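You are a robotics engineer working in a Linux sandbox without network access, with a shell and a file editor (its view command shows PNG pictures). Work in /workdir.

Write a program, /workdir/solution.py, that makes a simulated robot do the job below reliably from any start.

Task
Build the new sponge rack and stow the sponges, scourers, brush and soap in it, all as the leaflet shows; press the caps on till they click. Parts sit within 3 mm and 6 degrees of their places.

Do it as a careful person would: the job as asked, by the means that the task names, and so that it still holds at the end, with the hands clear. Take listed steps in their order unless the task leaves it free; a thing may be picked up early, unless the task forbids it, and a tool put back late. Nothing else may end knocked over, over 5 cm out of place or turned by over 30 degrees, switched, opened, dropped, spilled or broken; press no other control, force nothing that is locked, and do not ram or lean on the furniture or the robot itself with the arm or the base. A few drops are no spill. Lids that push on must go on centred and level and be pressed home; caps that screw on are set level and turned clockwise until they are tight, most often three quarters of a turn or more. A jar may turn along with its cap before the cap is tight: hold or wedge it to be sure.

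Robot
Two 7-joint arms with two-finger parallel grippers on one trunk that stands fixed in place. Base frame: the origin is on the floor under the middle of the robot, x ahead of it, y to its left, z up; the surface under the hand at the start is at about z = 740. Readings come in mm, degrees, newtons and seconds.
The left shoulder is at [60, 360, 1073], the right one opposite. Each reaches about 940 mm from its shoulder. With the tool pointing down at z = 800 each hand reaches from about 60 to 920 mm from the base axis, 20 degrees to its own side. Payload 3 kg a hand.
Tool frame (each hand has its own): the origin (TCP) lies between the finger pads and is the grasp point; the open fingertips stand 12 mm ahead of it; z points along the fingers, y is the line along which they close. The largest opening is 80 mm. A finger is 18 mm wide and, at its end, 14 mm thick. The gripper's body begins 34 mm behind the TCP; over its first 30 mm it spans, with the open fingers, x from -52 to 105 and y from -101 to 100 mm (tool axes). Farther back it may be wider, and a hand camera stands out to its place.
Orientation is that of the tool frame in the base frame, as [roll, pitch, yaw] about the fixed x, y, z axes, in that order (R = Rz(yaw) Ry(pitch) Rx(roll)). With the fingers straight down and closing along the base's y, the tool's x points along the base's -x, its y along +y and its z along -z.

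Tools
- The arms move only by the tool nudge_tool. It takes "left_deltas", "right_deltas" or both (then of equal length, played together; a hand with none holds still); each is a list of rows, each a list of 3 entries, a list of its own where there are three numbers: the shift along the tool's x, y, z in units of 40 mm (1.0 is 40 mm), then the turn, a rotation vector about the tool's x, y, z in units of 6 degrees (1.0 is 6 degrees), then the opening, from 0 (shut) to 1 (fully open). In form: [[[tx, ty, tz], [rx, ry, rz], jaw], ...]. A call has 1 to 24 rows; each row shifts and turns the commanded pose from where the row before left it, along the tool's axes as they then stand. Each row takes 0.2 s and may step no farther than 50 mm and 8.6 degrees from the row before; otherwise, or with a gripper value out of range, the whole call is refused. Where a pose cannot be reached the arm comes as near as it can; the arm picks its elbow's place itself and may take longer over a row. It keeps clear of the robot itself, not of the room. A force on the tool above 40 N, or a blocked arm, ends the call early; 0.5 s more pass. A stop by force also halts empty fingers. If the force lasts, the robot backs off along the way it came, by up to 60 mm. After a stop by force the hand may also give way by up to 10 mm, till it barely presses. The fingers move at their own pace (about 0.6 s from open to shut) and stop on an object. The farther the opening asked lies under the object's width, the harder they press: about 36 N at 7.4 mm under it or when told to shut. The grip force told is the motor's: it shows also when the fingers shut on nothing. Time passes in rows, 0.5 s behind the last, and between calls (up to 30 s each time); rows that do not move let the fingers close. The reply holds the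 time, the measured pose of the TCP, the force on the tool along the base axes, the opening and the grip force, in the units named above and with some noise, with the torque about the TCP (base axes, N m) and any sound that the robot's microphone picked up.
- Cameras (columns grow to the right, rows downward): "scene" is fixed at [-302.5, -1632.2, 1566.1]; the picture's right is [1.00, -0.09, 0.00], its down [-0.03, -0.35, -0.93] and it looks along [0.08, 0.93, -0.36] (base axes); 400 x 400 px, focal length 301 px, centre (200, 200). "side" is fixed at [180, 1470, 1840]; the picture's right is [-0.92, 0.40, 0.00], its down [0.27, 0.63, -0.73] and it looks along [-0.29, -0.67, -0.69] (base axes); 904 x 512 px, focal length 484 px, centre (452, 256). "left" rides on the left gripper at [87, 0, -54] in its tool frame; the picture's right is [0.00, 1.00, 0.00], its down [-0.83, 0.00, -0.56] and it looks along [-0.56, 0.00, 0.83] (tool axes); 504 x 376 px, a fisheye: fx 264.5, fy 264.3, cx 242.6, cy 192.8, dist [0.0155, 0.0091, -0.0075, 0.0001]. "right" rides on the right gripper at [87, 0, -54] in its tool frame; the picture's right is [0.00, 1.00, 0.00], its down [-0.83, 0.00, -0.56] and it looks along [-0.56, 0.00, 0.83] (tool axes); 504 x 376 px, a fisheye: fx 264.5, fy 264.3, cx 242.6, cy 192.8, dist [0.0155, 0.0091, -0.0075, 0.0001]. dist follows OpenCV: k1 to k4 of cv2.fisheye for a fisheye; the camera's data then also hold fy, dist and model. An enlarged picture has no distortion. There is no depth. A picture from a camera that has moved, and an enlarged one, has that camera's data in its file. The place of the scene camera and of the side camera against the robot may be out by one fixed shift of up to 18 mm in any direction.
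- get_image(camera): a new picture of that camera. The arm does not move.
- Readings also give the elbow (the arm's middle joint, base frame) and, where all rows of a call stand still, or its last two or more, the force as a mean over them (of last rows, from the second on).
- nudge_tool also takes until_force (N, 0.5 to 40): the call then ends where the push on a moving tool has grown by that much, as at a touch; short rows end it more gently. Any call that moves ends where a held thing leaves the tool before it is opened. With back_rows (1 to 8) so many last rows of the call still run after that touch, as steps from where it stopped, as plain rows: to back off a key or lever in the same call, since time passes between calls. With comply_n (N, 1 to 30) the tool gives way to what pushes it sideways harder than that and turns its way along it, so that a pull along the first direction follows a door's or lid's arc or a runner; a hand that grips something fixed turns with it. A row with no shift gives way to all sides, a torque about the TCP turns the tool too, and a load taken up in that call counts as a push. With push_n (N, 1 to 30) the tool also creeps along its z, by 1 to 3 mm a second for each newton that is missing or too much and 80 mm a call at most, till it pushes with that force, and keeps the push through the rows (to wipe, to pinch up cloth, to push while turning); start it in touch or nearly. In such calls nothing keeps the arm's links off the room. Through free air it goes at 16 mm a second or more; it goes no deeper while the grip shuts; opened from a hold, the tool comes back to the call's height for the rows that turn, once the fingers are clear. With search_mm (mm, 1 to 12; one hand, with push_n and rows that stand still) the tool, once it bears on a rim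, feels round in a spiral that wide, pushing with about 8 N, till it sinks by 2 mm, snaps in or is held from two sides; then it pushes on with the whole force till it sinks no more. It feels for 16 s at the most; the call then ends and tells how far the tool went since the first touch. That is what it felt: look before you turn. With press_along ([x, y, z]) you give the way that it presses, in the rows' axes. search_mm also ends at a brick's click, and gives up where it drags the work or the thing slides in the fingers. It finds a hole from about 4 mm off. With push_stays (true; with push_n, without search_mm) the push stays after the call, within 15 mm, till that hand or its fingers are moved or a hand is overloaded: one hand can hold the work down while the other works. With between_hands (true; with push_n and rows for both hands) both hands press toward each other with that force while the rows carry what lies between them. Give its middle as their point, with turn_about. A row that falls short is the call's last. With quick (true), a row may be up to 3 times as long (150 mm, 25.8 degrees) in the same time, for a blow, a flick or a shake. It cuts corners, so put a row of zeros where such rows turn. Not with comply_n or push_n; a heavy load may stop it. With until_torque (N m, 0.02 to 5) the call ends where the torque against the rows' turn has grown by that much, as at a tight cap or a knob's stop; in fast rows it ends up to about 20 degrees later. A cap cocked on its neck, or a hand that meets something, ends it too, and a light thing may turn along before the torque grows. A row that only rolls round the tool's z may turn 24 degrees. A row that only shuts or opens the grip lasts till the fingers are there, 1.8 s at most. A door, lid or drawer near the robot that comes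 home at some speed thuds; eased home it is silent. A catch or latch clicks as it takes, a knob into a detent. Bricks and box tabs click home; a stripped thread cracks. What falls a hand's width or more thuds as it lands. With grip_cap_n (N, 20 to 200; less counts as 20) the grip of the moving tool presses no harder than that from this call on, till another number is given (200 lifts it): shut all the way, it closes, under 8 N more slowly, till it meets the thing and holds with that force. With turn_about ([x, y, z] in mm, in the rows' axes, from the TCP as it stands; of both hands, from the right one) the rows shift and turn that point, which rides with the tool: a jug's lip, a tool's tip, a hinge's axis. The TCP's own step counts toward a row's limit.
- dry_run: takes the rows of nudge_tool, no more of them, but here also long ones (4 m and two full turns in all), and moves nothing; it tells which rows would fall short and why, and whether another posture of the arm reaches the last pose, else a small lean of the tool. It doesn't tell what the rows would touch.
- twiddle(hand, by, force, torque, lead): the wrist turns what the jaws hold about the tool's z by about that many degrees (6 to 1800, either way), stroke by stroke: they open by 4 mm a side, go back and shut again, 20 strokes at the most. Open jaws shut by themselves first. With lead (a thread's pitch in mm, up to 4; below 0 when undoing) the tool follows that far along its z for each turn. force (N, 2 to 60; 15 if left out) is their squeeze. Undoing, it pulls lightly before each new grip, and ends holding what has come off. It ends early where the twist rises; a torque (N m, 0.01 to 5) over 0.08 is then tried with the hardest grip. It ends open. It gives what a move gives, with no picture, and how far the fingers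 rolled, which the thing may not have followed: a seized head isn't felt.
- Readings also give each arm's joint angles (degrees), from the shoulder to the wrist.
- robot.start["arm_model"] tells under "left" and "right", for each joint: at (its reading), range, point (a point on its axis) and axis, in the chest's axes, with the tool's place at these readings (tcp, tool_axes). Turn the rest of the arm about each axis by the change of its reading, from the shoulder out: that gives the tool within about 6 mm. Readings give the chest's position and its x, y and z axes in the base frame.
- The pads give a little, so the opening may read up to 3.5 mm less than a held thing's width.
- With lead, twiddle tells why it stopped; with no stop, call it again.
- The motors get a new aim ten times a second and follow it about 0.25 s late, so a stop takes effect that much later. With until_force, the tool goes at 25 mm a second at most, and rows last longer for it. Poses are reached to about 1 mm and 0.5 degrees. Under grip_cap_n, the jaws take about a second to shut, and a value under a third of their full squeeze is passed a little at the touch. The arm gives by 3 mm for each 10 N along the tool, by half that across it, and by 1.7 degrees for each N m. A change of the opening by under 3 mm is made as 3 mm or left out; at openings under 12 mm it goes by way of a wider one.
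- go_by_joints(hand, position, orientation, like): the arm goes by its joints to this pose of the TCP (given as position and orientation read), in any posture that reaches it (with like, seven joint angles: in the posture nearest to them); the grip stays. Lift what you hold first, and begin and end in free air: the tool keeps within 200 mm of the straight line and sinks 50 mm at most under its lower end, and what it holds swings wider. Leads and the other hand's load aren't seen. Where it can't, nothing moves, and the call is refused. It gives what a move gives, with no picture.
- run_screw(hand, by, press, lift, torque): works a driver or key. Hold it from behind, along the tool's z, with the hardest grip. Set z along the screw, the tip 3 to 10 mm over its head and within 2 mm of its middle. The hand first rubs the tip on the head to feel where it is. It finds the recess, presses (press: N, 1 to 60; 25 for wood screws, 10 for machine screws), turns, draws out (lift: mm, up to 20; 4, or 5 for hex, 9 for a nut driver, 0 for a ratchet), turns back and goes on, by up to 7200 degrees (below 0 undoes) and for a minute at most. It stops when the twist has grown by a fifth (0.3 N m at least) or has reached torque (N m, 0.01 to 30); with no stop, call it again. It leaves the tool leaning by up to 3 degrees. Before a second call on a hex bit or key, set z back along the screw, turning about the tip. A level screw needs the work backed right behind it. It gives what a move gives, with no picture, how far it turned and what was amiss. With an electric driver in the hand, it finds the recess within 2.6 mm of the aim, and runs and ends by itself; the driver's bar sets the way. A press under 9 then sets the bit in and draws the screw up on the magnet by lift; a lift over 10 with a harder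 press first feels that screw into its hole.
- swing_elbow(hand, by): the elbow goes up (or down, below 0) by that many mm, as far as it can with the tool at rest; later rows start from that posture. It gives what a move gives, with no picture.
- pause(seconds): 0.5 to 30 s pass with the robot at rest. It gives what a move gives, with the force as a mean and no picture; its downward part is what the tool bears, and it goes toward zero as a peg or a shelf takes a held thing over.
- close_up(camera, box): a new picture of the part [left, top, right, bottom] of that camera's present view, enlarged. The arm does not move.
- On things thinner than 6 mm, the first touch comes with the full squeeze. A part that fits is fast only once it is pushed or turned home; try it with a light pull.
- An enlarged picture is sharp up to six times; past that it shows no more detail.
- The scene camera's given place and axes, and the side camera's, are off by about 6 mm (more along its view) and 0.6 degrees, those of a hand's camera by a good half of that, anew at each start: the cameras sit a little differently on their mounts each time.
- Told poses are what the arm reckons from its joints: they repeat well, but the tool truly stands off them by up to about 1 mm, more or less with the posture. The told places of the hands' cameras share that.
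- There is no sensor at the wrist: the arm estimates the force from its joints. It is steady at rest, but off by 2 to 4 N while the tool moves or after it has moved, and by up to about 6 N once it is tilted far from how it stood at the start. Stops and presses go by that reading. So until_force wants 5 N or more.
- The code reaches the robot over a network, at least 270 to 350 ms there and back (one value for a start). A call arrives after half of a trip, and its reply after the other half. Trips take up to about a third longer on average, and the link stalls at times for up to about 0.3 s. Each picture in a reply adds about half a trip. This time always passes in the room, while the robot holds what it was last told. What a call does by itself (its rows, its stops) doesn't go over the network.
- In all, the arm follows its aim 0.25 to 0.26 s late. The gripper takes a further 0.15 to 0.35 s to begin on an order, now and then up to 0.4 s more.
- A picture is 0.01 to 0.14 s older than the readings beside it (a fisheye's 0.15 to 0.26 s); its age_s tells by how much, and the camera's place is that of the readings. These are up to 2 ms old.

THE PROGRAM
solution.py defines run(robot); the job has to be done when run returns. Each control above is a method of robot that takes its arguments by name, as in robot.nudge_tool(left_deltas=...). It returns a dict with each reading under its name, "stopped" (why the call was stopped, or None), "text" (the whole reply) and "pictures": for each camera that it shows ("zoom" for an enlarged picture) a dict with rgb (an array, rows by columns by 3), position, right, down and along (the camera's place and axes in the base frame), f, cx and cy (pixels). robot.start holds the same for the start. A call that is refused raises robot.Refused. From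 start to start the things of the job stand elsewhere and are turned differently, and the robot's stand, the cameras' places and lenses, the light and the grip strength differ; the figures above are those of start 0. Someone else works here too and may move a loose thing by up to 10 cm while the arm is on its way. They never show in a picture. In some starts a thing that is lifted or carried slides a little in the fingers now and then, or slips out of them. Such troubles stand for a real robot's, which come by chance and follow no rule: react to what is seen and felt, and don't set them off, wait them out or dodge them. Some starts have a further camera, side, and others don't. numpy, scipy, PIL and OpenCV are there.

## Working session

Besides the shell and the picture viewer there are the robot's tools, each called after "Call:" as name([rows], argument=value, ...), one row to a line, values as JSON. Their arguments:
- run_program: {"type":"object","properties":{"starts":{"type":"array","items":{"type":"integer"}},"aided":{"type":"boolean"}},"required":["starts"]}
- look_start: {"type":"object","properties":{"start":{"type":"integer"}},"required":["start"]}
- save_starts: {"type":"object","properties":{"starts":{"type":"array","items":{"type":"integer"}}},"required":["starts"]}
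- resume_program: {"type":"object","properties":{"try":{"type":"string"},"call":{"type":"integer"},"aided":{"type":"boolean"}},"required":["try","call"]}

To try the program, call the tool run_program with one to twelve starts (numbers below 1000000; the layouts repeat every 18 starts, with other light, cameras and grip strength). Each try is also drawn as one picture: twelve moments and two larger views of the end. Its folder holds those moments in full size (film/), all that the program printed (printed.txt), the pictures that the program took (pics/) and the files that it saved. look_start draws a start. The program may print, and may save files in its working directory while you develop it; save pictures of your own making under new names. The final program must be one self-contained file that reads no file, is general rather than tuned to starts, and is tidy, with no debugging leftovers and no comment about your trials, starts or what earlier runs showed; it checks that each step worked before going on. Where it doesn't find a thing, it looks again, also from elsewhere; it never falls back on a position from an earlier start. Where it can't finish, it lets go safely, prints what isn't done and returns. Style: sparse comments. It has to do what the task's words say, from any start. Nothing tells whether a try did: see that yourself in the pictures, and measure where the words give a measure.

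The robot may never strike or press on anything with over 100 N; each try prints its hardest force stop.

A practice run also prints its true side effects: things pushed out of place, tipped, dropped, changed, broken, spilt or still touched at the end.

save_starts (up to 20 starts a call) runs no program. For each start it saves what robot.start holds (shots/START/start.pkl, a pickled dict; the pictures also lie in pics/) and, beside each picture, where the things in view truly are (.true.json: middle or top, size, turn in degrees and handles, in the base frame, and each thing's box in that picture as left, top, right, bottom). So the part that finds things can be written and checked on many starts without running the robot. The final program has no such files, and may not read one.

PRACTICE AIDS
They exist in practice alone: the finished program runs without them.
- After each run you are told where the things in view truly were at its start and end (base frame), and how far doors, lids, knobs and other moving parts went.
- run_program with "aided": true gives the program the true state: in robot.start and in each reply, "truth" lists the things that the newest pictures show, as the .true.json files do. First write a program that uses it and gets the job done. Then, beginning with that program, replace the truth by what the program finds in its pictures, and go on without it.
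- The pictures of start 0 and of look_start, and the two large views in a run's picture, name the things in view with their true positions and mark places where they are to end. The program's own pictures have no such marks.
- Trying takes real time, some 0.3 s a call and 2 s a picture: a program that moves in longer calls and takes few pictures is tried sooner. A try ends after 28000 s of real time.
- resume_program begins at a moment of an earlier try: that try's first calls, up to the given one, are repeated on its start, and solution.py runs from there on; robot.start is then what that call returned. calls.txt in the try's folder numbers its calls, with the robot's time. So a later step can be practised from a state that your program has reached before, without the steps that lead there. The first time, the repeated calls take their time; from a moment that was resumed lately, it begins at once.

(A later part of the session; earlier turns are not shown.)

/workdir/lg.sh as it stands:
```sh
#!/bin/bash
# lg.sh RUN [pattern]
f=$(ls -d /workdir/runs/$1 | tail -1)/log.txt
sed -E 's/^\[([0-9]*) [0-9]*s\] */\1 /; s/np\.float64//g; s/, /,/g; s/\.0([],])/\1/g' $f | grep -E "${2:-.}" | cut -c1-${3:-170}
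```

```bash
cd /workdir && cat src/c_parts.py; cat ex/log.py; cat ex/e5.py; cat ex/restore.py; cat res.py; cat sh.py
```

```text
# ---------------------------------------------------------------- the parts (origin: middle of the underside)

def ring(radius, z, n=48):
    t = np.linspace(0, 2 * np.pi, n + 1)
    return np.column_stack([radius * np.cos(t), radius * np.sin(t), np.full(n + 1, float(z))])


def lathe(*profile):
    return np.vstack([ring(r, z) for r, z in profile])


def oblong(a, b, corner, z):
    """A closed line round a rectangle of half sides a and b."""
    arcs = ring(corner, z, 24)
    sides = ((1, 1), (-1, 1), (-1, -1), (1, -1))
    line = np.vstack([arcs[6 * k:6 * k + 7] + [i * (a - corner), j * (b - corner), 0] for k, (i, j) in enumerate(sides)])
    return np.vstack([line, line[:1]])


def box(xs, ys, zs):
    return np.array(list(itertools.product(xs, ys, zs)), float)


@dataclass(eq=False)
class Kind:
    name: str
    shape: Shape
    period: int = 180           # degrees of turn after which it looks the same; 0 if it is round
    holds: tuple = ()           # (point between the pads, the hand's heading or None for any, width)
    soft: bool = False          # it gives in the grip
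    rolls: bool = False         # it may lie on its side
    falls: bool = False         # after a fall it may lie on its side
    ball: bool = False          # its outline does not tell how it is turned
    airy: bool = False          # one can see through it
    good: float = 0.3           # the share of its edges that agree where it truly is
    rough: float = 0.5          # how well its outline is known
    sketch: Shape = None        # as much of its shape as it takes to search for it

    def __post_init__(self):
        self.low, self.high = self.shape.points.min(0), self.shape.points.max(0)
        self.middle = np.array([0, 0, self.high[2] / 2])
        self.size = norm(self.shape.points - self.middle).max()
        self.cloud = self.shape.cloud(max(4, self.size / 35))
        self.sketch = self.sketch or self.shape
        self.hull = self.shape.points[ConvexHull(self.shape.points).vertices]

    def turn_for(self, distance):
        """The turn, in degrees, that moves its outline about that far."""
        return 0 if self.ball else min(np.degrees(distance / self.size), 20)

    def lies(self, level, fallen=False):
        """The ways it can rest at that level, upright or on its side."""
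        step = min(np.degrees(8 / self.size), 30)
        if not fallen:
            return [flat(0, 0, level, yaw) for yaw in np.arange(0, self.period or 1, 30 if self.rolls else step)]
        return [flat(0, 0, level, yaw) @ self.tipped(90) for yaw in np.arange(0, 180 if self.period == 180 else 360, step)]

    def tipped(self, degrees):
        pose = turn(X, degrees) @ shift(*-self.middle)
        return raised(pose, -apply(pose, self.hull)[:, 2].min())

    def doubts(self, pose):
        """Turns about its middle that a rough look may have missed."""
        axis = pose[:3, 2]
        if self is SOAP:
            return [turn(axis, degrees) for degrees in range(20, 360, 20)]
        if self is CAP:
            return [swing(axis, way) for way in box(*[(-1, 0, 1)] * 3) if way.any()]
        if self.rolls:
            return [turn(way, degrees) for way in (X, Y) for degrees in (-20, 20)]
        return []


def base_shape():
    def rib(x, y, a, b):
        return np.vstack([oblong(a, b, 0.8, 7), oblong(a, b, 0.8, 12.2), oblong(a - 0.7, b - 0.7, 0.3, 13)]) + [x, y, 0]

    shape = Shape().rim(oblong(150, 55, 0.3, 7), Z).body(box((-40, 40), (-55, -49.5), (7, 13.7)), 'teal')
    shape.body(rib(114, 0, 1.7, 30), 'dark').body(rib(-114, 0, 1.7, 30), 'dark')
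    for i in (1, -1):
        shape.body(rib(i * 80, 45.8, 20, 1.7), 'dark').body(rib(i * 80, -45.8, 20, 1.7), 'dark')
        shape.body(lathe((12.5, 7), (12.5, 27)) + i * PITCH * X, None)
        for radius, z in (12.5, 27), (10.3, 27), (8.5, 25.2):
            shape.rim(ring(radius, z) + i * PITCH * X, Z)
    return shape.add('wire', box((-150, 150), (-55, 55), (6, 7)), None)


def leaflet_shape(height, rows):
    lean = shift(z=6.5) @ turn(X, 60)
    shape = Shape().rim(apply(lean, [(-210, height, 0), (-210, 0, 0), (210, 0, 0), (210, height, 0)]))
    for x in np.linspace(-201, 201, 5):
        shape.wire(*apply(lean, [(x, 3, 0), (x, 3 + 88.3 * rows, 0)]), 0.6, 'dark')
    for y in 3 + 88.3 * np.arange(rows + 1):
        shape.wire(*apply(lean, [(-201, y, 0), (201, y, 0)]), 0.6, 'dark')
    board = apply(lean, box((-211, 211), (0, 300), (-6, 0)))
    return shape.add('wire', board, None).add('wire', box((-211, 211), (0, 190), (0, 4)), None)


def pan_shape():
    shape = Shape().rim(oblong(110.4, 42.2, 8.6, 16), Z).rim(oblong(108.4, 40.2, 6.6, 16), Z)
    return shape.rim(oblong(109.5, 41.3, 8, 8), cue=None).rim(oblong(108.5, 40.2, 7, 0), cue=None)


def post_shape(shoulder, top):
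    shape = Shape().body(lathe((7.3, 0), (8, 0.7), (8, shoulder - 0.5), (7.5, shoulder)))
    return shape.body(lathe((5, shoulder), (5, top - 1.5), (3.5, top))).rim(ring(3.5, top), Z)


def basket(name, dividers):
    shape = Shape().add('wire', box((-112, 112), (-44, 44), (2, 3)), None)
    for i in (1, -1):
        shape.body(lathe((9.5, 16), (9.5, 30)) + i * PITCH * X).rim(ring(5.5, 30) + i * PITCH * X, Z)
    for z, i in itertools.product((28.5, 16.5, 1.6), (1, -1)):
        shape.wire((-112, i * 46.1, z), (112, i * 46.1, z), 1.35).wire((i * 116, -42, z), (i * 116, 42, z), 1.35)
    for x, z in itertools.product(dividers, (16.5, 28.5)):
        shape.wire((x, -43, z), (x, 43, z), 1.2)
    sketch = Shape().body(box((-116, 116), (-46, 46), (2, 28)), 'mesh')
    return Kind(f'{name} basket', shape, 180, [((0, 0, 22.5), 90, 2.4)], airy=True, good=0.4, sketch=sketch)


def sponge(colour, height):
    layers = (41.6, 24.8, 0), (43.6, 26.8, 2), (43.6, 26.8, height - 8), (42.8, 25.9, height)
    shape = Shape().body(np.vstack([oblong(a, b, 5, z) for a, b, z in layers]), colour)
    holds = [((x, 0, height - 6), 0, 53) for x in (0, -10, 10, -20, 20, -29, 29, -38, 38)]
    return Kind(f'{colour} sponge', shape, 180, holds, soft=True, falls=True, good=0.55, rough=0.9)


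def cap_shape():
    body = lathe((10.1, 0), (10.6, 0.5), (10.6, 16.8), (9.9, 18.8), (8.1, 19.7))
    return Shape().body(body, 'teal').rim(ring(5, 0), -Z).add('wire', body)


def soap_shape():
    shape = Shape().body(lathe((19, 0), (21.1, 2), (21.1, 62), (19, 67), (12.7, 74.7)))
    shape.body(lathe((10.7, 74.7), (10.7, 84.1)), 'teal').body(lathe((8.5, 94.5), (8.5, 99.8), (6.5, 102.8)), 'teal')
    return shape.body(Shape().wire((0, -5, 98.4), (0, -19.5, 97.4), 2.7).points, 'teal')


def brush_shape():
    shape = Shape().body(lathe((21, 22.3), (21, 28.2), (18, 31)), 'wood')
    shape.body(lathe((11.5, 31), (13, 52), (9, 56)), 'wood').rim(ring(9, 56), Z)
    return shape.body(lathe((20, 0), (18, 22)), None)


def scourer_shape():
    t = np.radians(np.arange(-90, 91, 15))
    return Shape().body(lathe(*zip(7 + 16.8 * np.cos(t), 15.8 + 18.4 * np.sin(t))), 'grain')


PITCH = 134.0
BASE = Kind('base', base_shape(), 360, sketch=base_shape().only(slice(4)))
LEAFLET = Kind('leaflet', leaflet_shape(298, 3), 360, rough=1.5, sketch=leaflet_shape(95, 1).only(slice(-2)))
PAN = Kind('drip pan', pan_shape(), 180,
           [((x, y, z), 0, 2) for z in (14, 17) for x in (0, -22, 22, -44, 44) for y in (41, -41)],
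           good=0.5, sketch=Shape().rim(oblong(110.4, 42.2, 8.6, 16), cue='light'))
SHORT_POST = Kind('short post', post_shape(40, 72), 0, [((0, 0, 39), None, 16)], rolls=True, good=0.5)
TALL_POST = Kind('tall post', post_shape(84, 108), 0, [((0, 0, 76), None, 16)], rolls=True, good=0.5)
POSTS = SHORT_POST, TALL_POST
SPONGE_BASKET, BRUSH_BASKET = basket('sponge', [0]), basket('brush', [0, -58, 58])
YELLOW, GREEN, RED, BLUE = sponge('yellow', 28), sponge('green', 28), sponge('red', 24), sponge('blue', 22)
CAP = Kind('cap', cap_shape(), 0, [((0, 0, 11), None, 21)], rolls=True, good=0.5, rough=0.35,
           sketch=cap_shape().only(slice(2)))
SOAP = Kind('soap', soap_shape(), 360, [((0, 0, 85), None, 21), ((0, 0, 50), None, 42)], rolls=True, good=0.45,
            sketch=soap_shape().only(slice(1, None)))
BRUSH = Kind('brush', brush_shape(), 0, [((0, 0, 48.5), None, 25)], rolls=True, good=0.45)
SCOURER = Kind('scourer', scourer_shape(), 0, [((0, 0, 20), None, 44)], soft=True, ball=True, good=0.5, rough=1.5)
STOCK = [SPONGE_BASKET, BRUSH_BASKET, YELLOW, GREEN, RED, BLUE, BRUSH, SOAP, CAP, CAP, SCOURER, SCOURER,
         PAN, TALL_POST, TALL_POST, SHORT_POST, SHORT_POST]


import pickle, time, traceback
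from PIL import Image
LOG=open('log.txt','w'); JLOG=open('joints.txt','w'); TRUTH=[None]; SHOTS=[]; CLOCK=[0,0]
def log(*a): print(f'[{CLOCK[0]} {CLOCK[1]:.0f}s]',*a,file=LOG,flush=True)
def show(p): return np.round([*p[:3,3],heading(p[:3,0]),angle(p[:3,2],Z)],1).tolist()
def pack(v):
    d=dict(v.__dict__); d['cues']={}; d['rgb']=cv2.imencode('.png',v.rgb)[1]; d['free']=cv2.imencode('.png',v.free)[1]; return d
def draw(view,items,label='',spacing=4):
    im=np.clip(255*(view.rgb/230.)**0.8,0,255).astype(np.uint8)
    for shape,pose in items:
        P=apply(pose,shape.points)
        for a,b,s,cue,n in shape.edges(view,pose,spacing):
            for u in view.project(P[a]+(P[b]-P[a])*s[:,None]): im[int(np.clip(round(u[1]),0,im.shape[0]-1)),int(np.clip(round(u[0]),0,im.shape[1]-1))]=(255,0,60)
    cv2.putText(im,label,(3,14),0,.5,(255,255,0)); return im
def snap(views,kind,pose,label,guess=None):
    n=len(SHOTS); SHOTS.append(label)
    Image.fromarray(np.hstack([draw(v,[(kind.shape,pose)],f'{n} {label}') for v in views])).save(f'f{n:03d}.jpg',quality=88)
    pickle.dump((kind.name,pose,guess,[pack(v) for v in views]),open(f'f{n:03d}.pkl','wb'))
    if TRUTH[0]: pickle.dump(TRUTH[0],open(f't{n:03d}.pkl','wb'))
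    return n
def wrap_method(cls,name,after=None,before=None):
    old=getattr(cls,name)
    def new(*a,**k):
        if before: before(*a,**k)
        t=time.process_time()
        try: r=old(*a,**k)
        except Exception as e:
            if not isinstance(e,Trouble) and not getattr(e,'told',0): log('FAILED',traceback.format_exc())
            if not getattr(e,'told',0): log('TROUBLE in',name,e); e.told=1
            raise
        if after: after(r,time.process_time()-t,*a,**k)
        return r
    setattr(cls,name,new)
class Spy:
    def __init__(s,robot): s.r=robot; s.start=robot.start; s.Refused=robot.Refused
    def __getattr__(s,n):
        def f(**k):
            r=getattr(s.r,n)(**k); CLOCK[0]+=1; CLOCK[1]=r.get('time_s',CLOCK[1])
            side='left' if 'left_deltas' in k or k.get('hand')=='left' else 'right'
            extra={a:b for a,b in r.items() if not a.startswith(('left','right','chest')) and 'times;' not in a and 'so far' not in a and 'stopped in' not in a and a not in('text','pictures','truth','time_s','stopped','taken')}
            if n!='close_up': print(CLOCK[0],n,side,r.get(side+'_position'),r.get(side+'_orientation'),r.get(side+'_joint angles'),r.get(side+'_force'),r.get(side+'_width'),r.get(side+'_grasp_force'),file=JLOG,flush=True)
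            if 'truth' in r and n=='close_up': TRUTH[:]=[r['truth']]
            if r.get('stopped') or extra: log('  ',side,str(r['stopped'])[8:80],extra or '',r.get(side+'_position'),r.get(side+'_force'),r.get(side+'_width'))
            return r
        return f
DEPTH=[0]
def inner(*a,**k): DEPTH[0]+=1
def _refine(r,t,s,thing,views,*a,**k):
    DEPTH[0]-=1
    log(' refine',thing.kind.name,show(r[0]),'%.2f'%r[1],np.round(apply(r[0],thing.kind.middle)-thing.centre,1).tolist(),'f%d'%snap(views,thing.kind,r[0],thing.kind.name,thing.pose))
wrap_method(Scene,'refine',_refine,inner)
def _cand(r,t,s,thing,*a,**k):
    DEPTH[0]-=1; log(' cand',thing.kind.name,[show(p) for p in r[:3]],'%.0fs'%t)
wrap_method(Scene,'candidates',_cand,inner)
_fit=fit; FITS=[]
def fit(shape,pose,views,*a,**k):
    r=_fit(shape,pose,views,*a,**k); FITS.append((shape,views if len(views)<2 else None,r)); del FITS[:-60]
    if not DEPTH[0]:
        kind=[k for k in STOCK+[BASE,LEAFLET] if k.shape is shape]
        if not kind: log(' fit other %.2f'%r[1]); return r
        kind=kind[0]
        log(' fit',kind.name,'%.2f'%r[1],np.round(apply(r[0],kind.middle)-apply(pose,kind.middle),1).tolist(),rotvec(r[0]@inverse(pose)).round(1).tolist(),'f%d'%snap(views,kind,r[0],kind.name+' fit',pose))
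    return r
_cg=Job.check_grip
def check_grip(s):
    h=s.hold; before=h.way.arm.pose@inverse(h.way.grip); DEPTH[0]+=1; FITS.clear(); kind=h.thing.kind
    try: _cg(s)
    finally:
        DEPTH[0]-=1
        if FITS:
            p=max((r for _,_,r in FITS),key=lambda r:r[1])[0]; sh=[r[1] for _,_,r in FITS if r[0] is h.thing.pose] or [FITS[0][2][1]]; p=FITS[0][2][0] if h.thing.pose is not None and gap(h.thing.pose,before)[0]<1e-6 else h.thing.pose; k=copy.copy(kind); k.shape=FITS[0][0]
            if TRUTH[0]:
                T=TRUTH[0]['things'] if isinstance(TRUTH[0],dict) else TRUTH[0]
                t=min(T,key=lambda t:norm(np.array(t['centre'])-h.thing.centre)); a=h.way.arm
                log('  TRUE',t['name'],'in tool',apply(inverse(a.pose),t['centre']).round(1).tolist(),'est',apply(inverse(a.pose),h.thing.centre).round(1).tolist(),t.get('yaw'),t.get('tilt'))
            log(' grip' if gap(h.thing.pose,before)[0]<1e-6 else ' grip SLID',kind.name,np.round(sh,2),'best %.2f'%max(r[1] for _,_,r in FITS),np.round(apply(p,kind.middle)-apply(before,kind.middle),1).tolist(),rotvec(p@inverse(before)).round(1).tolist(),'f%d'%snap(FITS[0][1],k,p,kind.name+' grip',before))
Job.check_grip=check_grip
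def _plan(r,t,s,*a):
    thing,w=r
    if not w: return log('NO plan %.0fs'%t)
    T=thing.pose@w.grip; P=w.goal@w.grip
    log('plan',thing.kind.name,w.arm.side,'' if w.final else 'DETOUR','slant %.0f->%.0f'%(angle(T[:3,2],-Z),angle(P[:3,2],-Z)),'yaw %.0f->%.0f'%(heading(T[:3,1])-90,heading(P[:3,1])-90),'grip',w.grip[:3,3].round().tolist(),'open',w.opening,w.parting,'goal',show(w.goal),'%.1fs'%t)
wrap_method(Job,'plan',_plan)
wrap_method(Job,'pick',lambda r,t,s,thing,w,*a:log('picked width',w.arm.width,w.arm.squeeze))
wrap_method(Job,'release',None,lambda s,arm,*a:log('release',arm.force,'width',arm.width,'thing',show(s.hold.thing.pose) if s.hold else ''))
wrap_method(Job,'make_room',lambda r,t,s:log('make_room',r)); wrap_method(Job,'recover'); wrap_method(Job,'finish'); wrap_method(Job,'leave'); wrap_method(Scene,'measure'); wrap_method(Scene,'rearrange',lambda r,t,s,a,g:log('rearranged',a.side,a.joints.round().tolist()),lambda s,a,g:log('rearrange',a.side,a.joints.round().tolist()))
wrap_method(Job,'press',lambda r,t,s,cap:log('PRESSED',cap in s.clicked))
def state(s):
    return dict(things=[(t.pose,t.placed) for t in [s.base,s.leaflet]+s.stock],mats=s.mats,fixed=s.fixed,clicked=[s.stock.index(t) for t in s.clicked],
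      allow=[l.allowance for l in s.slots],slots=[(s.stock.index(l.thing) if l.thing else None,l.tries,l.done) for l in s.slots],active=s.active.side,placings=[l.placings for l in s.slots],clearings=s.clearings,
      arms=[{k:v for k,v in a.__dict__.items() if k not in('robot','reply','lens')} for a in s.arms],lens=[{k:v for k,v in a.lens.items() if k!='rgb'} for a in s.arms],clock=CLOCK[0])
def _adv(s,slot):
    log('== advance',slot.kind.name,slot.tries); pickle.dump(state(s),open('state%d.pkl'%CLOCK[0],'wb'))
wrap_method(Job,'advance',None,_adv)
wrap_method(Scene,'search',None,lambda s,t:log('SEARCH',t.kind.name))
def _sits(r,t,s,slot,*a):
    if not a: return
    o,h,a=miss(slot.kind,slot.thing.pose,slot.goal); log('SITS' if r else 'MISS',slot.kind.name,o[:2].round(1).tolist(),round(h,1),round(a,1))
wrap_method(Job,'sits',_sits)
wrap_method(Scene,'calibrate',lambda r,t,s,arm,*a:log('cal',arm.side,r[0].round(1).tolist(),'%.2f'%r[1]))
SURVEYS=[]
def _survey(r,t,s,*a):
    pickle.dump(dict(views=[pack(v) for v in r]),open('survey%s.pkl'%(len(SURVEYS) or ''),'wb')); SURVEYS.append(0)
wrap_method(Scene,'survey',_survey)
def _stock(r,t,s):
    d=pickle.load(open('survey.pkl','rb')); d.update(things=[(t.kind.name,t.pose) for t in s.known()],mats=s.mats); pickle.dump(d,open('survey.pkl','wb'))
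    log('STOCK',[(t.kind.name,show(t.pose)) for t in s.known()],'mats',[(show(p),h.round().tolist()) for p,h in s.mats],'cpu %.0f'%time.process_time())
wrap_method(Scene,'take_stock',_stock)
_run=run
def run(robot): _run(Spy(robot)); log('END cpu %.0f'%time.process_time(),'MB',__import__('resource').getrusage(0).ru_maxrss//1024)
def restore(robot,st):
    S=Job.__new__(Job); S.arms=[Arm.__new__(Arm) for _ in range(2)]; S.left,S.right=S.arms
    for a,d,l in zip(S.arms,st['arms'],st['lens']): a.__dict__.update(d); a.lens=l; a.robot=robot; a.reply={}
    S.base,S.leaflet,S.stock=Thing(BASE),Thing(LEAFLET),[Thing(k) for k in STOCK]
    for t,(p,pl) in zip([S.base,S.leaflet]+S.stock,st['things']): t.pose,t.placed=p,pl
    S.mats,S.fixed=st['mats'],st['fixed']; S.clearings=st.get('clearings',6); bad=[k for k,m in enumerate(S.mats) if m[1].max()>200]; S.mats=[m for k,m in enumerate(S.mats) if k not in bad]; S.fixed=[m for k,m in enumerate(S.fixed) if k not in bad]; S.active=getattr(S,st['active']); S.hold=None
    S.clicked={S.stock[k] for k in st['clicked']}; S.steps=leaflet_steps(S.base); S.slots=sum(S.steps,[])
    for l,(k,n,d) in zip(S.slots,st['slots']): l.thing,l.tries,l.done=(None if k is None else S.stock[k]),n,d
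    for l,a in zip(S.slots,st.get('allow',[])): l.allowance=a
    for l,a in zip(S.slots,st.get('placings',[])): l.placings=a
    return S
import sys,base64,zlib,subprocess
b=base64.b64encode(zlib.compress(open(f'runs/{sys.argv[1]}/state{sys.argv[2]}.pkl','rb').read()))
open('ex/tmp.py','w').write(open('ex/restore.py').read()+f'''
import base64,zlib
def run(robot):
    st=pickle.loads(zlib.decompress(base64.b64decode({b!r}))); CLOCK[0]=st['clock']
    S=restore(Spy(robot),st)
    try: S.take_stock=lambda:0; S.finish(); S.leave(); S.report()
    except Exception as e: log('FAILED',traceback.format_exc())
''')
subprocess.run(['python','build.py','ex/log.py','ex/tmp.py'])
import sys,glob
from PIL import Image
d=sorted(glob.glob(f'/workdir/runs/{sys.argv[1]}*'))[-1] if not sys.argv[1].startswith('runs') else sys.argv[1]
ims=[]
for n in sys.argv[2:]:
    i=Image.open(f'{d}/f{int(n):03d}.jpg'); ims+=[i.crop((x,0,x+504,504)) for x in range(0,i.width,504)]
c=min(4,len(ims)); k=1 if len(ims)<=4 else .75; s=int(504*k)
M=Image.new('RGB',(s*c,s*((len(ims)+c-1)//c)))
for n,i in enumerate(ims): M.paste(i.resize((s,s)),(s*(n%c),s*(n//c)))
M.save('/workdir/v/a.png')
```

```bash
cd /workdir && ./lg.sh 023_start19 'post|TROUB|release|stop|force|advance' 190 | sed -n 1,90p
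```

```text
165 cand tall post [[404.1,-5.2,751.6,0.5,0.2],[404.4,203.5,750.8,0.4,0.1],[403.4,51.3,748.2,-0,3.8]] 4s
170 refine tall post [404.2,-5.4,748.9,0.9,0] 0.68 [0.2,-0.3,-2.7] f13
170 cand tall post [[404.4,203.5,750.8,0.4,0.1],[405.5,146,746.3,0,2.3],[403.6,53.8,742.2,0.2,2.4]] 5s
177 refine tall post [405.6,203.4,748.6,-0.4,0] 0.73 [1.1,-0,-2.2] f14
177 cand short post [[404.1,53.6,752.6,-1.6,0.7],[404.6,143.3,751.6,1.6,0.3],[590,-132.3,747.3,1,4.6]] 5s
181 refine short post [405,54.2,749.7,-1.7,0] 0.72 [0.9,0.2,-2.9] f15
181 cand short post [[404.6,143.3,751.6,1.6,0.3],[590,-132.3,747.3,1,4.6],[439.4,-273.7,749.4,0.1,6.7]] 4s
185 refine short post [405.2,144,749.4,1.8,0] 0.70 [0.6,0.5,-2.1] f16
193 STOCK [('base',[524.9,101,739.4,-89.9,0]),('leaflet',[646.9,101.8,740.5,-90.2,0]),('sponge basket',[445.8,371.3,750.1,7.5,0]),('brush basket',[422.1,541.6,750.3,168.7,0]),('yellow sponge
193 == advance drip pan 0
195 fit tall post 0.95 [0.6,-0.7,0.1] [0,0,-0] f21
195 fit tall post 0.59 [0.1,0.2,-0] [-0,-0,-0] f22
195 fit short post 0.79 [0,0,0] [0,0,0] f23
195 fit short post 0.73 [0.1,0,-0] [0,0,0] f24
207 TROUBLE in pick the left arm stands badly for carrying the drip pan
208 == advance drip pan 1
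210 fit tall post 0.97 [0.5,-0.2,0] [0,0,-0] f29
210 fit tall post 0.51 [0.2,-0,-0] [-0,-0,-0] f30
210 fit short post 0.75 [0.1,0.3,-0] [0,0,0] f31
210 fit short post 0.73 [0,0.2,-0] [0,0,0] f32
226 left in row 14 (left hand): the force on the tool changed by as much as was a  [372,98.5,767.5] [0.2,-1.4,2.3] 10.5
237 release [-0.4  0.   6. ] width 2.0 thing [525.2,100.9,746.4,90.2,0.2]
241 == advance drip pan 2
247 == advance short post 0
249 fit tall post 0.90 [-0.3,0.1,-0] [-0,-0,-0] f42
249 fit short post 0.65 [-0.1,-0.2,0] [-0,-0,-0] f43
249 fit short post 0.75 [-0.1,0.4,-0] [0,0,0] f44
254 fit tall post 0.59 [0.5,-0.3,-0] [-0,-0,0] f46
254 plan short post left  slant 0->0 yaw -58->-60 grip [-0,0,42] open 36 22 goal [524.4,234.8,745.9,0.1,0] 0.1s
263 refine short post [405.8,143.8,748.2,1.8,0] 0.76 [0.6,-0.2,-1.2] f48
263 plan short post left  slant 0->0 yaw -58->-60 grip [-0,0,42] open 36 22 goal [524.5,234.8,746.2,0.1,0] 0.1s
269 refine short post [405.3,143.5,749.2,1.8,0] 0.72 [-0.5,-0.3,1] f49
269 refine short post [405.6,143.5,748.9,1.9,0] 0.74 [0.3,0,-0.3] f50
272 fit short post 0.46 [-0.4,-0.2,0] [-0,-0,-0] f51
277 TRUE short post in tool [1.1,-0.2,5] est [0.9,0,5.9] -91.0 1
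277 grip short post [0.82] best 0.82 [0.3,-0,0.6] [-0.2,-0,-0] f52
279 TRUE short post in tool [0.7,0.3,4.8] est [0.9,0,5.9] -92.0 1
279 grip short post [0.79] best 0.79 [0.1,0,0.4] [-0.2,0.2,-0] f53
282 release [ 0.7 -0.2  5.6] width 14.8 thing [525.7,234.7,745.8,-0.1,0.3]
286 == advance short post 1
290 refine short post [525.1,234.6,746,-0.1,0] 0.62 [-0.4,-0.1,0.2] f54
290 SITS short post [0.6,-0.2] 0.2 0.0
290 == advance short post 0
292 fit tall post 0.58 [0.3,-0.6,0.1] [-0,-0,0] f56
292 fit tall post 0.61 [0.2,-0.5,-0] [-0,-0,-0] f57
292 fit short post 0.78 [-0.6,-0.3,0] [0,0,0] f58
296 plan short post right  slant 0->0 yaw 43->45 grip [-0,-0,42] open 29 22 goal [524.9,-33.2,746.2,0.1,0] 0.1s
307 refine short post [403.1,54.8,750.8,-1.4,0] 0.80 [-1.8,0.6,1.1] f66
307 plan short post right  slant 0->0 yaw 59->45 grip [-0,-0,42] open 36 22 goal [522.2,-32.6,746.8,-15.2,0] 0.1s
311 refine short post [403.6,53.5,749.8,-1.4,0] 0.83 [0.5,-1.3,-1] f67
311 refine short post [403.5,54.4,749.7,-1.2,0] 0.79 [-0.1,0.9,-0.1] f68
314 fit short post 0.57 [0.4,-0.6,-0] [0,-0,0] f69
319 TRUE short post in tool [0.8,-0.6,5.9] est [0.7,-0,5.5] -89.0 0
319 grip short post [0.52] best 0.52 [-0.1,0.1,-0] [-0.1,0,-0] f70
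321 TRUE short post in tool [0.2,-0.1,5.3] est [-3.4,0.2,10.1] -104.0 0
321 grip SLID short post [0.65] best 0.67 [2.7,3,-4.6] [0.2,0.1,0] f71
324 right in row 7 (right hand): the force on the tool changed by as much as was a  [520.8,-35.3,808.4] [-1.6,-0.3,1.3] 14.8
325 right in row 4 (right hand): the force on the tool changed by as much as was a  [520.6,-35.1,808.1] [-2,-1,2.3] 14.8
327 TRUE short post in tool [-0.2,-0.8,5.4] est [-3.4,0.2,10.1] -103.0 3
327 grip short post [0.89] best 0.89 [-0.2,-0,-1] [-0.3,0.1,0] f72
330 right in row 7 (right hand): the force on the tool changed by as much as was a  [521.3,-35.5,808.1] [0,0.5,2] 14.8
331 right in row 4 (right hand): the force on the tool changed by as much as was a  [521.8,-35.2,807.9] [-0.2,1,2] 14.8
333 TRUE short post in tool [0.3,-0.6,4.6] est [-3.4,0.2,10.1] -103.0 6
333 grip short post [0.84] best 0.84 [-0.4,-0.1,-2.1] [-0.6,0.4,0] f73
336 right in row 8 (right hand): the force on the tool changed by as much as was a  [519.6,-33.4,808.2] [0.6,0.3,1] 14.8
337 right in row 4 (right hand): the force on the tool changed by as much as was a  [520.3,-33.2,807.6] [0.3,-0.2,1.1] 14.8
339 TRUE short post in tool [-0,-0.1,4.8] est [-3.5,0.7,14.4] -103.0 9
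339 grip SLID short post [0.78] best 0.78 [-0.3,0.4,-4.3] [-0.3,-0.1,0] f74
342 right in row 10 (right hand): the force on the tool changed by as much as was   [518.8,-35.8,807.9] [-0.6,1.1,1] 14.8
343 right in row 4 (right hand): the force on the tool changed by as much as was a  [518.3,-35.8,807.8] [-0.5,0,1] 14.8
345 TRUE short post in tool [-0.5,-0.4,4.9] est [-3.5,0.7,14.4] -102.0 11
345 grip short post [0.74] best 0.74 [-0.2,-0.1,-0.7] [-0.2,0.2,0] f75
348 right in row 9 (right hand): the force on the tool changed by as much as was a  [521,-36.5,807.4] [0.1,0.3,-0.4] 14.8
349 right in row 4 (right hand): the force on the tool changed by as much as was a  [521.3,-36.2,807.3] [-0.6,-0.1,0.5] 14.8
350 TROUBLE in advance the short post does not go down into its place
352 release [ 0.6 -0.2  3.2] width 14.8 thing [404.3,53.6,751.9,-1.3,0.5]
356 == advance short post 1
362 fit tall post 0.72 [0.1,-0.7,0.1] [0,0,-0] f77
362 fit tall post 0.53 [-0.1,-0.2,-0] [-0,-0,-0] f78
362 fit short post 0.34 [0.2,0.3,-0] [0,-0,0] f79
366 plan short post right  slant 1->0 yaw -241->-240 grip [0,-0,42] open 36 22 goal [522.2,-32.6,746.8,-0.2,0] 0.1s
378 refine short post [404.6,53.6,755.6,-0.2,5] 0.25 [-2.5,1.2,3.5] f87
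378 SEARCH short post
392 cand short post [[402.5,54.9,748,-0.8,3.5],[421.3,134.8,745.2,0,4.6],[423.7,116.4,748.3,0.7,3.6]] 0s
396 refine short post [402.9,49.5,749.8,-3.5,22.2] 0.25 [3.3,5.6,-0.9] f88
404 refine short post [404,138.3,748.6,0.5,33.8] 0.31 [-0.4,0.5,-2.6] f89
409 refine short post [423.7,120.9,750.2,0.9,9] 0.37 [0.2,1.1,1.6] f90
409 cand short post [[389.7,124.2,754.5,86.1,89.1],[395.9,150.3,754.5,64.9,89.2],[361.6,244,754.5,42.9,89.9]] 0s
413 refine short post [393.5,121.3,752.8,88.2,88] 0.64 [3.9,-1.7,-1.1] f91
413 plan short post right  slant 43->45 yaw -2->-137 grip [0,4,43] open 24 22 goal [522.4,-32.8,746.7,-45.2,0] 2.0s
```

```bash
cd /workdir && python sh.py 023_start19 69 70 71 72 && cat src/b_vision.py
```

```text
# ---------------------------------------------------------------- pictures and edge fitting

def contrast(a, b, floor=-1.0):
    return np.maximum((a - b) / (a + b + 20), floor)


CUES = {
    'dark': lambda r, g, b: -0.4 * np.log(r + g + b + 60),
    'light': lambda r, g, b: 0.6 * np.log(r + g + b + 60),
    'edge': lambda r, g, b: 0.5 * np.log(np.dstack([r, g, b]) + 20),
    'red': lambda r, g, b: contrast(r, np.maximum(g, b), 0.17),
    'green': lambda r, g, b: contrast(g, np.maximum(r, b), 0.08),
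    'blue': lambda r, g, b: contrast(b, np.maximum(r, g), 0.11),
    'yellow': lambda r, g, b: contrast(np.minimum(r, g), b, 0.2),
    'teal': lambda r, g, b: contrast(np.minimum(g, b), r, 0.11),
    'wood': lambda r, g, b: contrast(r, b, 0.13),
}


class View:
    """An enlarged (pinhole) picture of a hand's camera; mount is that camera's calibration."""

    def __init__(self, picture, mount, distance):
        self.rgb = picture['rgb']
        self.f = picture['f']
        self.centre = np.array([picture['cx'], picture['cy']]) - 0.5
        axes = Rotation.from_matrix(np.column_stack([picture[k] for k in ('right', 'down', 'along')]))
        self.told = frame(axes.as_matrix(), picture['position'])
        self.mount = mount
        self.detail = self.f / distance
        self.cues = {}
        self.free = np.ones(self.rgb.shape[:2], np.uint8)

    @property
    def pose(self):
        return self.told @ self.mount

    @property
    def eye(self):
        return self.pose[:3, 3]

    def project(self, points):
        local = apply(inverse(self.pose), points)
        return local[..., :2] / np.maximum(local[..., 2:], 1.0) * self.f + self.centre

    def on_plane(self, pixels, z):
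        pixels = np.asarray(pixels, float)
        rays = np.concatenate([(pixels - self.centre) / self.f, np.ones_like(pixels[..., :1])], -1)
        rays = rays @ self.pose[:3, :3].T
        return self.eye + rays * (z - self.eye[2]) / np.minimum(rays[..., 2:], -1e-3)

    def scale(self, points):
        """Pixels to the millimetre."""
        return self.f / np.maximum((points - self.eye) @ self.pose[:3, 2], 20)

    def sharpen(self, parts):
        """Doubles the detail with enlarged parts of the same view."""
        self.rgb = cv2.resize(self.rgb, None, fx=2, fy=2)
        self.free = cv2.resize(self.free, None, fx=2, fy=2)
        self.f, self.centre, self.detail = 2 * self.f, 2 * self.centre + 0.5, 2 * self.detail
        total, weights = 8 * np.float32(self.rgb), np.full((*self.free.shape, 1), 8.0)
        for part in parts:
            corners = box((0, part.rgb.shape[1] - 1), (0, part.rgb.shape[0] - 1), (0,))[:, :2]
            rays = np.column_stack([(corners - part.centre) / part.f, np.ones(4)]) * 500
            warp = cv2.getPerspectiveTransform(np.float32(corners), np.float32(self.project(apply(part.pose, rays))))
            inner = ndimage.distance_transform_cdt(np.pad(part.free[1:-1, 1:-1], 1)).astype(np.float32)
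            rgb, weight = (cv2.warpPerspective(image, warp, self.free.shape[::-1]) for image in (part.rgb, inner))
            gain = self.rgb[weight > 1].mean(0) / (rgb[weight > 1].mean(0) + 1e-3)
            total += rgb * gain * weight[..., None]
            weights += weight[..., None]
        self.rgb = np.uint8(np.clip(total / weights + 0.5, 0, 255))

    def hide(self, corners):
        """Leaves out what a convex body covers."""
        hull = cv2.convexHull(np.clip(self.project(corners), -9000, 9000).astype(np.int32))
        cv2.fillConvexPoly(self.free, hull, 0)

    def without(self, bodies):
        other = copy.copy(self)
        other.free = self.free.copy()
        for corners in bodies:
            other.hide(corners)
        return other

    def cropped(self, points, margin):
        """The part of the picture round the points."""
        pixels, size, other = self.project(points), np.array(self.free.shape[::-1]), copy.copy(self)
        low = np.clip(pixels.min(0) - margin * self.detail, 0, size - 16).astype(int)
        high = np.clip(pixels.max(0) + margin * self.detail, low + 16, size).astype(int)
        window = slice(low[1], high[1]), slice(low[0], high[0])
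        other.rgb, other.free, other.centre, other.cues = self.rgb[window], self.free[window].copy(), self.centre - low, {}
        return other

    def shows(self, pixels):
        return sample(self.free, pixels, cv2.INTER_NEAREST) > 0

    def cue(self, name, pixels, blur=0.0):
        """The named cue's values at the pixels."""
        if name not in self.cues:
            rgb = self.rgb.astype(np.float32)
            if name in TEXTURES:
                image = TEXTURES[name](np.log(rgb.sum(2) + 60), self.detail)
            else:
                image = CUES[name](*cv2.GaussianBlur(rgb, (0, 0), 0.7 + 0.08 * self.detail).transpose(2, 0, 1))
            self.cues[name] = np.int16(image * 4000)
        image = cv2.GaussianBlur(self.cues[name], (0, 0), blur) if blur else self.cues[name]
        return sample(image, pixels, border=cv2.BORDER_REPLICATE) / np.float32(4000)


def grain(light, scale):
    """Fine texture that runs every way, as on wire wool."""
    fine = cv2.GaussianBlur(light, (0, 0), 0.4 + 0.15 * scale)
    gx, gy = (cv2.Scharr(fine, cv2.CV_32F, *d) / 32 for d in ((1, 0), (0, 1)))
    xx, yy, xy = (cv2.GaussianBlur(m, (0, 0), 1 + 0.7 * scale) for m in (gx * gx, gy * gy, gx * gy))
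    return np.minimum(np.sqrt(np.maximum((xx + yy) / 2 - np.hypot((xx - yy) / 2, xy), 0)) * (3 + 2 * scale), 0.8)


def mesh(light, scale):
    """Texture that fills an area, as a basket's wires do."""
    fine = cv2.GaussianBlur(light, (0, 0), 0.5 + 0.2 * scale) - cv2.GaussianBlur(light, (0, 0), 0.5 + 2 * scale)
    energy = cv2.resize(cv2.GaussianBlur(fine ** 2, (0, 0), 3 * scale), None, fx=0.5 / scale, fy=0.5 / scale)
    wide, narrow = (cv2.getStructuringElement(cv2.MORPH_ELLIPSE, (n, n)) for n in (19, 13))
    return cv2.resize(0.2 * np.log(4e-4 + cv2.dilate(cv2.erode(energy, wide), narrow)), light.shape[::-1])


TEXTURES = {'grain': grain, 'mesh': mesh}


def sample(image, pixels, how=cv2.INTER_LINEAR, border=cv2.BORDER_CONSTANT):
    spots = np.asarray(pixels, np.float32).reshape(-1, 2)
    padded = np.zeros((len(spots) // 1024 + 1, 1024, 2), np.float32)
    padded.reshape(-1, 2)[:len(spots)] = spots
    values = cv2.remap(image, padded, None, how, borderMode=border)
    return values.reshape(-1, *image.shape[2:])[:len(spots)].reshape(np.shape(pixels)[:-1] + image.shape[2:])


class Shape:
    """What of a thing makes edges: convex bodies, wires, and rims that show from the side they face."""

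    def __init__(self):
        self.points = np.zeros((0, 3))
        self.parts = []

    def add(self, kind, points, cue='edge', facing=None):
        self.parts.append((len(self.points) + np.arange(len(points)), kind, cue, facing))
        self.points = np.vstack([self.points, points])
        return self

    def body(self, points, cue='edge'):
        return self.add('body', points, cue)

    def rim(self, points, facing=None, cue='edge'):
        return self.add('rim', points, cue, facing)

    def wire(self, a, b, radius, cue='light'):
        ends = np.vstack([ring(radius, z, 8) for z in (0, norm(np.subtract(b, a)))])
        return self.add('wire', apply(shift(*a) @ swing(Z, np.subtract(b, a)), ends), cue)

    def only(self, parts):
        other = Shape()
        for ids, *rest in self.parts[parts]:
            other.add(rest[0], self.points[ids], *rest[1:])
        return other

    def squeezed(self, axis, factor):
        other = copy.copy(self)
        other.points = self.points - np.outer(self.points @ axis, axis) * (1 - factor)
        return other

    def cloud(self, step=4.0):
        """Points all over the thing."""
        spots = []
        for ids, kind, _, _ in self.parts:
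            corners = self.points[ids]
            if kind == 'rim':
                faces = np.stack([corners[:-1], corners[1:], corners[1:]], 1)
            else:
                faces = corners[ConvexHull(corners, qhull_options='QJ').simplices]
            for face in faces:
                t = np.linspace(0, 1, int(norm(face - np.roll(face, 1, 0)).max() / step * 1.5) + 2)
                u, v = (k.ravel() for k in np.meshgrid(t, t))
                spots.append((np.column_stack([u, v, 1 - u - v]) @ face)[u + v <= 1.001])
        spots = np.vstack(spots)
        spots = spots[np.argsort(-norm(spots - spots.mean(0)))]
        return spots[np.unique(np.floor(spots / step), axis=0, return_index=True)[1]]

    def edges(self, view, pose, spacing, masked=True):
        """Spots on the visible edges, as (vertex, vertex, share), their cues and their outward normals."""
        pixels = view.project(apply(pose, self.points))
        eye = apply(inverse(pose), view.eye)
        hulls = {k: ids[cv2.convexHull(np.float32(pixels[ids]), clockwise=True, returnPoints=False)[:, 0]]
                 for k, (ids, kind, _, _) in enumerate(self.parts) if kind != 'rim'}
        bodies = {k: norm(self.points[ids].mean(0) - eye) for k, (ids, kind, _, _) in enumerate(self.parts) if kind == 'body'}
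        found = []
        for k, (ids, kind, cue, facing) in enumerate(self.parts):
            if cue is None or (facing is not None and unit(eye - self.points[ids[0]]) @ facing < 0.15):
                continue
            line = ids if kind == 'rim' else np.append(hulls[k], hulls[k][0])
            steps = np.diff(pixels[line], axis=0)
            length = np.append(0, np.cumsum(norm(steps) + 1e-9))
            at = np.arange(spacing / 2, length[-1], max(spacing, length[-1] / 600))
            i = np.searchsorted(length, at) - 1
            share = (at - length[i]) / (length[i + 1] - length[i])
            spots = pixels[line[i]] + steps[i] * share[:, None]
            keep = view.shows(spots) if masked else np.ones(len(spots), bool)
            for other, distance in bodies.items() if kind == 'body' else ():
                if other != k and (distance < bodies[k] or self.parts[other][2] == cue):
                    keep &= ~inside(pixels[hulls[other]], spots)
            if keep.any():
                found.append((line[i][keep], line[i + 1][keep], share[keep], cue, outward(steps[i])[keep]))
        return found


def outward(steps):
    return unit(steps)[:, ::-1] * [-1, 1]


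def inside(hull, spots):
    sides = outward(np.roll(hull, -1, 0) - hull)
    return (spots @ sides.T - (sides * hull).sum(1)).max(1, initial=-1e9) < 1.5


class Match:
    """For spots on a shape's edges, the picture's edge within reach (mm)."""

    def __init__(self, shape, pose, view, reach, spacing=7):
        self.shape, self.view = shape, view
        found = shape.edges(view, pose, spacing) or [(np.zeros(0, int), np.zeros(0, int), np.zeros(0), 'dark', np.zeros((0, 2)))]
        self.a, self.b, self.share, self.normals = (np.concatenate([part[k] for part in found]) for k in (0, 1, 2, 4))
        cues = np.concatenate([[part[3]] * len(part[0]) for part in found])
        points = self.points(pose)
        spots, self.scale = view.project(points), view.scale(points)
        spans = reach * self.scale[:, None] + 2
        offsets = np.arange(-int(spans.max(initial=2)) - 1, int(spans.max(initial=2)) + 2.0)
        strength = np.zeros((len(spots), len(offsets)))
        for cue in set(cues):
            strength[cues == cue] = self.strength(cue, spots[cues == cue], self.normals[cues == cue], offsets)
        middle = strength[:, 1:-1]
        peaks = middle * (middle >= strength[:, :-2]) * (middle > strength[:, 2:]) * (abs(offsets[1:-1]) <= spans)
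        rows, k = np.arange(len(spots)), (np.sqrt(peaks) * np.exp(-(offsets[1:-1] / spans) ** 2)).argmax(1)
        low, top, high = (strength[rows, k + d] for d in range(3))
        offset = offsets[k + 1] + np.clip((high - low) / (4 * top - 2 * low - 2 * high + 1e-9), -0.5, 0.5)
        self.targets = spots + self.normals * offset[:, None]
        self.weights = np.clip(peaks[rows, k] / 0.035 - 0.15, 0, 1)

    def points(self, pose):
        a, b = self.shape.points[self.a], self.shape.points[self.b]
        return apply(pose, a + (b - a) * (self.share[:, None]))

    def strength(self, cue, spots, normals, offsets):
        along = normals[:, ::-1] * [1, -1]
        grid = spots[:, None] + normals[:, None] * np.arange(offsets[0] - 1, offsets[-1] + 2)[:, None]
        profile = sum(self.view.cue(cue, grid + along[:, None] * k) for k in (-3, -1.5, 0, 1.5, 3)) / 5
        fall = profile[:, :-2] - profile[:, 2:]
        return (norm(fall) / 1.7 if cue == 'edge' else np.maximum(fall, 0)) * self.view.shows(grid[:, 1:-1])

    def misfits(self, pose):
        return ((self.view.project(self.points(pose)) - self.targets) * self.normals).sum(1) / self.scale


def adjust(sights, spread, reach, finest, rounds=6):
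    """Finds the numbers that draw shapes onto the pictures' edges; spread says how large each is likely to be.

    A sight is (shape, view, the shape's pose as a function of the numbers, the view's own likely offset).
    Gives the numbers and the share of the edges that agree, all sides of a shape counting alike.
    """
    free, count = np.flatnonzero(spread), np.count_nonzero(spread)
    prior = np.diag(1 / np.concatenate([np.array(spread)[free], *[(slack, slack, 0.15) for *_, slack in sights]]) ** 2)
    v, own = np.zeros(len(spread)), np.zeros((len(sights), 3))
    for near in np.geomspace(reach, finest, rounds):
        misfits, slopes, weights, votes = [], [], [], []
        for k, (shape, view, place, _) in enumerate(sights):
            offset = shift(*view.pose[:3, :2] @ own[k, :2])
            match = Match(shape, offset @ place(v), view, near)
            misfit = match.misfits(offset @ place(v))
            slope = np.zeros((len(misfit), len(prior)))
            for column, step in enumerate(np.eye(len(v))[free]):
                slope[:, column] = (match.misfits(offset @ place(v + 0.01 * step)) - misfit) / 0.01
            slope[:, count + 3 * k:count + 3 * k + 3] = np.column_stack([match.normals, np.ones(len(misfit))])
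            misfits.append(misfit + own[k, 2])
            slopes.append(slope)
            weights.append(match.weights)
            votes.append(evenly(match.normals))
        r, jacobian, weight, vote = map(np.concatenate, (misfits, slopes, weights, votes))
        step = np.zeros(len(prior))
        for _ in range(6):
            weighted = jacobian.T * weight / (1 + (2 * (r + jacobian @ step) / near) ** 2) ** 1.5 / (0.4 + near) ** 2
            step = -np.linalg.solve(weighted @ jacobian + prior, weighted @ r + prior @ np.append(v[free], own))
        v[free] += step[:count]
        own += step[count:].reshape(-1, 3)
    return v, (weight * (abs(r + jacobian @ step) < finest)) @ vote / max(vote.sum(), 2.5)


def evenly(normals):
    """Weights by which a long straight edge counts for little more than a short one."""
    ways = np.round(heading(normals.T) / 45).astype(int) % 8
    return 1 / (np.bincount(ways, minlength=8)[ways] + 4)


def fit(shape, pose, views, centre, spread, reach=4.0, finest=0.5, slack=0.5):
    """Moves the pose, about the frame centre, onto the edges. Gives it and the share of its edges that agree."""
    def place(v):
        return varied(centre, v) @ inverse(centre) @ pose

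    v, share = adjust([(shape, view, place, slack) for view in views], spread, reach, finest)
    return place(v), share


# ---------------------------------------------------------------- searching the worktop

CELL = 2.0
WORKTOP = np.array([[220.0, -560.0], [900.0, 900.0]])


def grid(region, z, cell=CELL):
    x, y = np.meshgrid(*(np.arange(a, b, cell) for a, b in np.transpose(region)), indexing='ij')
    return np.dstack([x, y, np.full_like(x, z)])


def edge_maps(view, cue, pixels):
    """For 16 headings, where an edge that faces that way stands out in a plan of the picture."""
    plan = view.cue(cue, pixels, 0.3 * CELL * view.detail).reshape(*pixels.shape[:2], -1)
    gx, gy = np.gradient(plan, axis=(0, 1))
    seen = view.shows(pixels)
    maps = np.empty((16, *seen.shape), np.float32)
    for k, t in enumerate(np.arange(16, dtype=np.float32) * np.pi / 8):
        fall, across = -gx * np.cos(t) - gy * np.sin(t), norm(gx * np.sin(t) - gy * np.cos(t))
        fall = (norm(fall) if cue == 'edge' else fall[..., 0]) - across
        strength = np.clip(fall / (0.08 if cue == 'edge' else 0.05), 0, 1).astype(np.float32) * seen
        strength = cv2.GaussianBlur(cv2.dilate(strength, np.ones((3, 3))), (0, 0), 0.8)
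        maps[k] = strength - 0.7 * cv2.blur(strength, (21, 21))
    return maps


def scan(shape, lies, views, region, count):
    """The poses in the region, among the given lies, that the views' edges speak for most, with their scores."""
    cells = grid(region, 0)
    size = np.array(cells.shape[:2])
    scores = np.zeros((len(lies), *size), np.float32)
    heights = np.array([apply(lie, shape.points)[:, 2] for lie in lies])
    levels = np.round((heights.min(1) + heights.max(1)) / 4) * 2
    pad = int(max(norm(apply(lie, shape.points)[:, :2]).max() for lie in lies) / CELL + 0.4 * np.ptp(heights) / CELL) + 8
    for view, level in itertools.product(views, np.unique(levels)):
        seen = view.shows(view.project(cells + level * Z))
        if not seen.any():
            continue
        low, high = np.argwhere(seen).min(0), np.argwhere(seen).max(0) + 1
        pixels = view.project(grid(region[0] + CELL * np.array([low - pad, high + pad - 0.5]), level))
        maps = {cue: edge_maps(view, cue, pixels) for _, _, cue, _ in shape.parts if cue}
        lively = np.max([m.max(0) for cue, m in maps.items() if cue != 'edge' or len(maps) == 1], 0) > 0.5
        lively = cv2.blur(np.float32(lively), (pad, pad))[pad:-pad, pad:-pad] * pad > 1
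        chosen = np.flatnonzero(levels == level)
        scores[chosen] -= 0.15 * seen
        tile = int(np.clip(14 * (view.eye[2] - level) / (np.ptp(heights[chosen[0]]) + 1), 40, 200) / CELL)
        for corner in itertools.product(*map(range, low, high, (tile, tile))):
            (i, j), (m, n) = corner - low, np.minimum(tile, high - corner)
            if not lively[i:i + m, j:j + n].any():
                continue
            middle = cells[corner[0] + m // 2, corner[1] + n // 2]
            for k in chosen:
                marks = template(shape, shift(*middle) @ lies[k], view, level, middle, pad)
                scores[k, corner[0]:corner[0] + m, corner[1]:corner[1] + n] += sum(
                    weight * maps[cue][way, i + di:i + di + m, j + dj:j + dj + n] for weight, cue, way, di, dj in marks)
        if level == levels.max():
            view.cues.clear()
    best = scores.max(0)
    found, apart = [], max(7, pad // 5)
    while len(found) < count and best.max() > 0.08:
        i, j = np.unravel_index(best.argmax(), size)
        found.append((shift(*cells[i, j]) @ lies[scores[:, i, j].argmax()], best[i, j]))
        best[max(i - apart, 0):i + apart + 1, max(j - apart, 0):j + apart + 1] = 0
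    return found


def template(shape, pose, view, level, origin, pad):
    """The shape's edges in a plan at that level, as (weight, cue, heading, cell, cell)."""
    pixels = view.project(apply(pose, shape.points))
    found = shape.edges(view, pose, np.ptp(pixels, axis=0).sum() / 24 + 1, masked=False)
    if not found:
        return []
    a, b, share, normals = (np.concatenate([part[k] for part in found]) for k in (0, 1, 2, 4))
    spots = pixels[a] + (pixels[b] - pixels[a]) * share[:, None]
    at = view.on_plane(spots, level)
    out = view.on_plane(spots + normals, level) - at
    along = unit(view.on_plane(spots + normals[:, ::-1] * [1, -1], level) - at)
    out -= along * (out * along).sum(1, keepdims=True)
    places = np.clip(np.round((at - origin)[:, :2] / CELL).astype(int) + pad, 0, 2 * pad)
    weights = evenly(normals)
    cues = [part[3] for part in found for _ in part[0]]
    return list(zip((weights / weights.sum()).tolist(), cues, np.round(heading(out.T) / 22.5).astype(int) % 16, *places.T))
```

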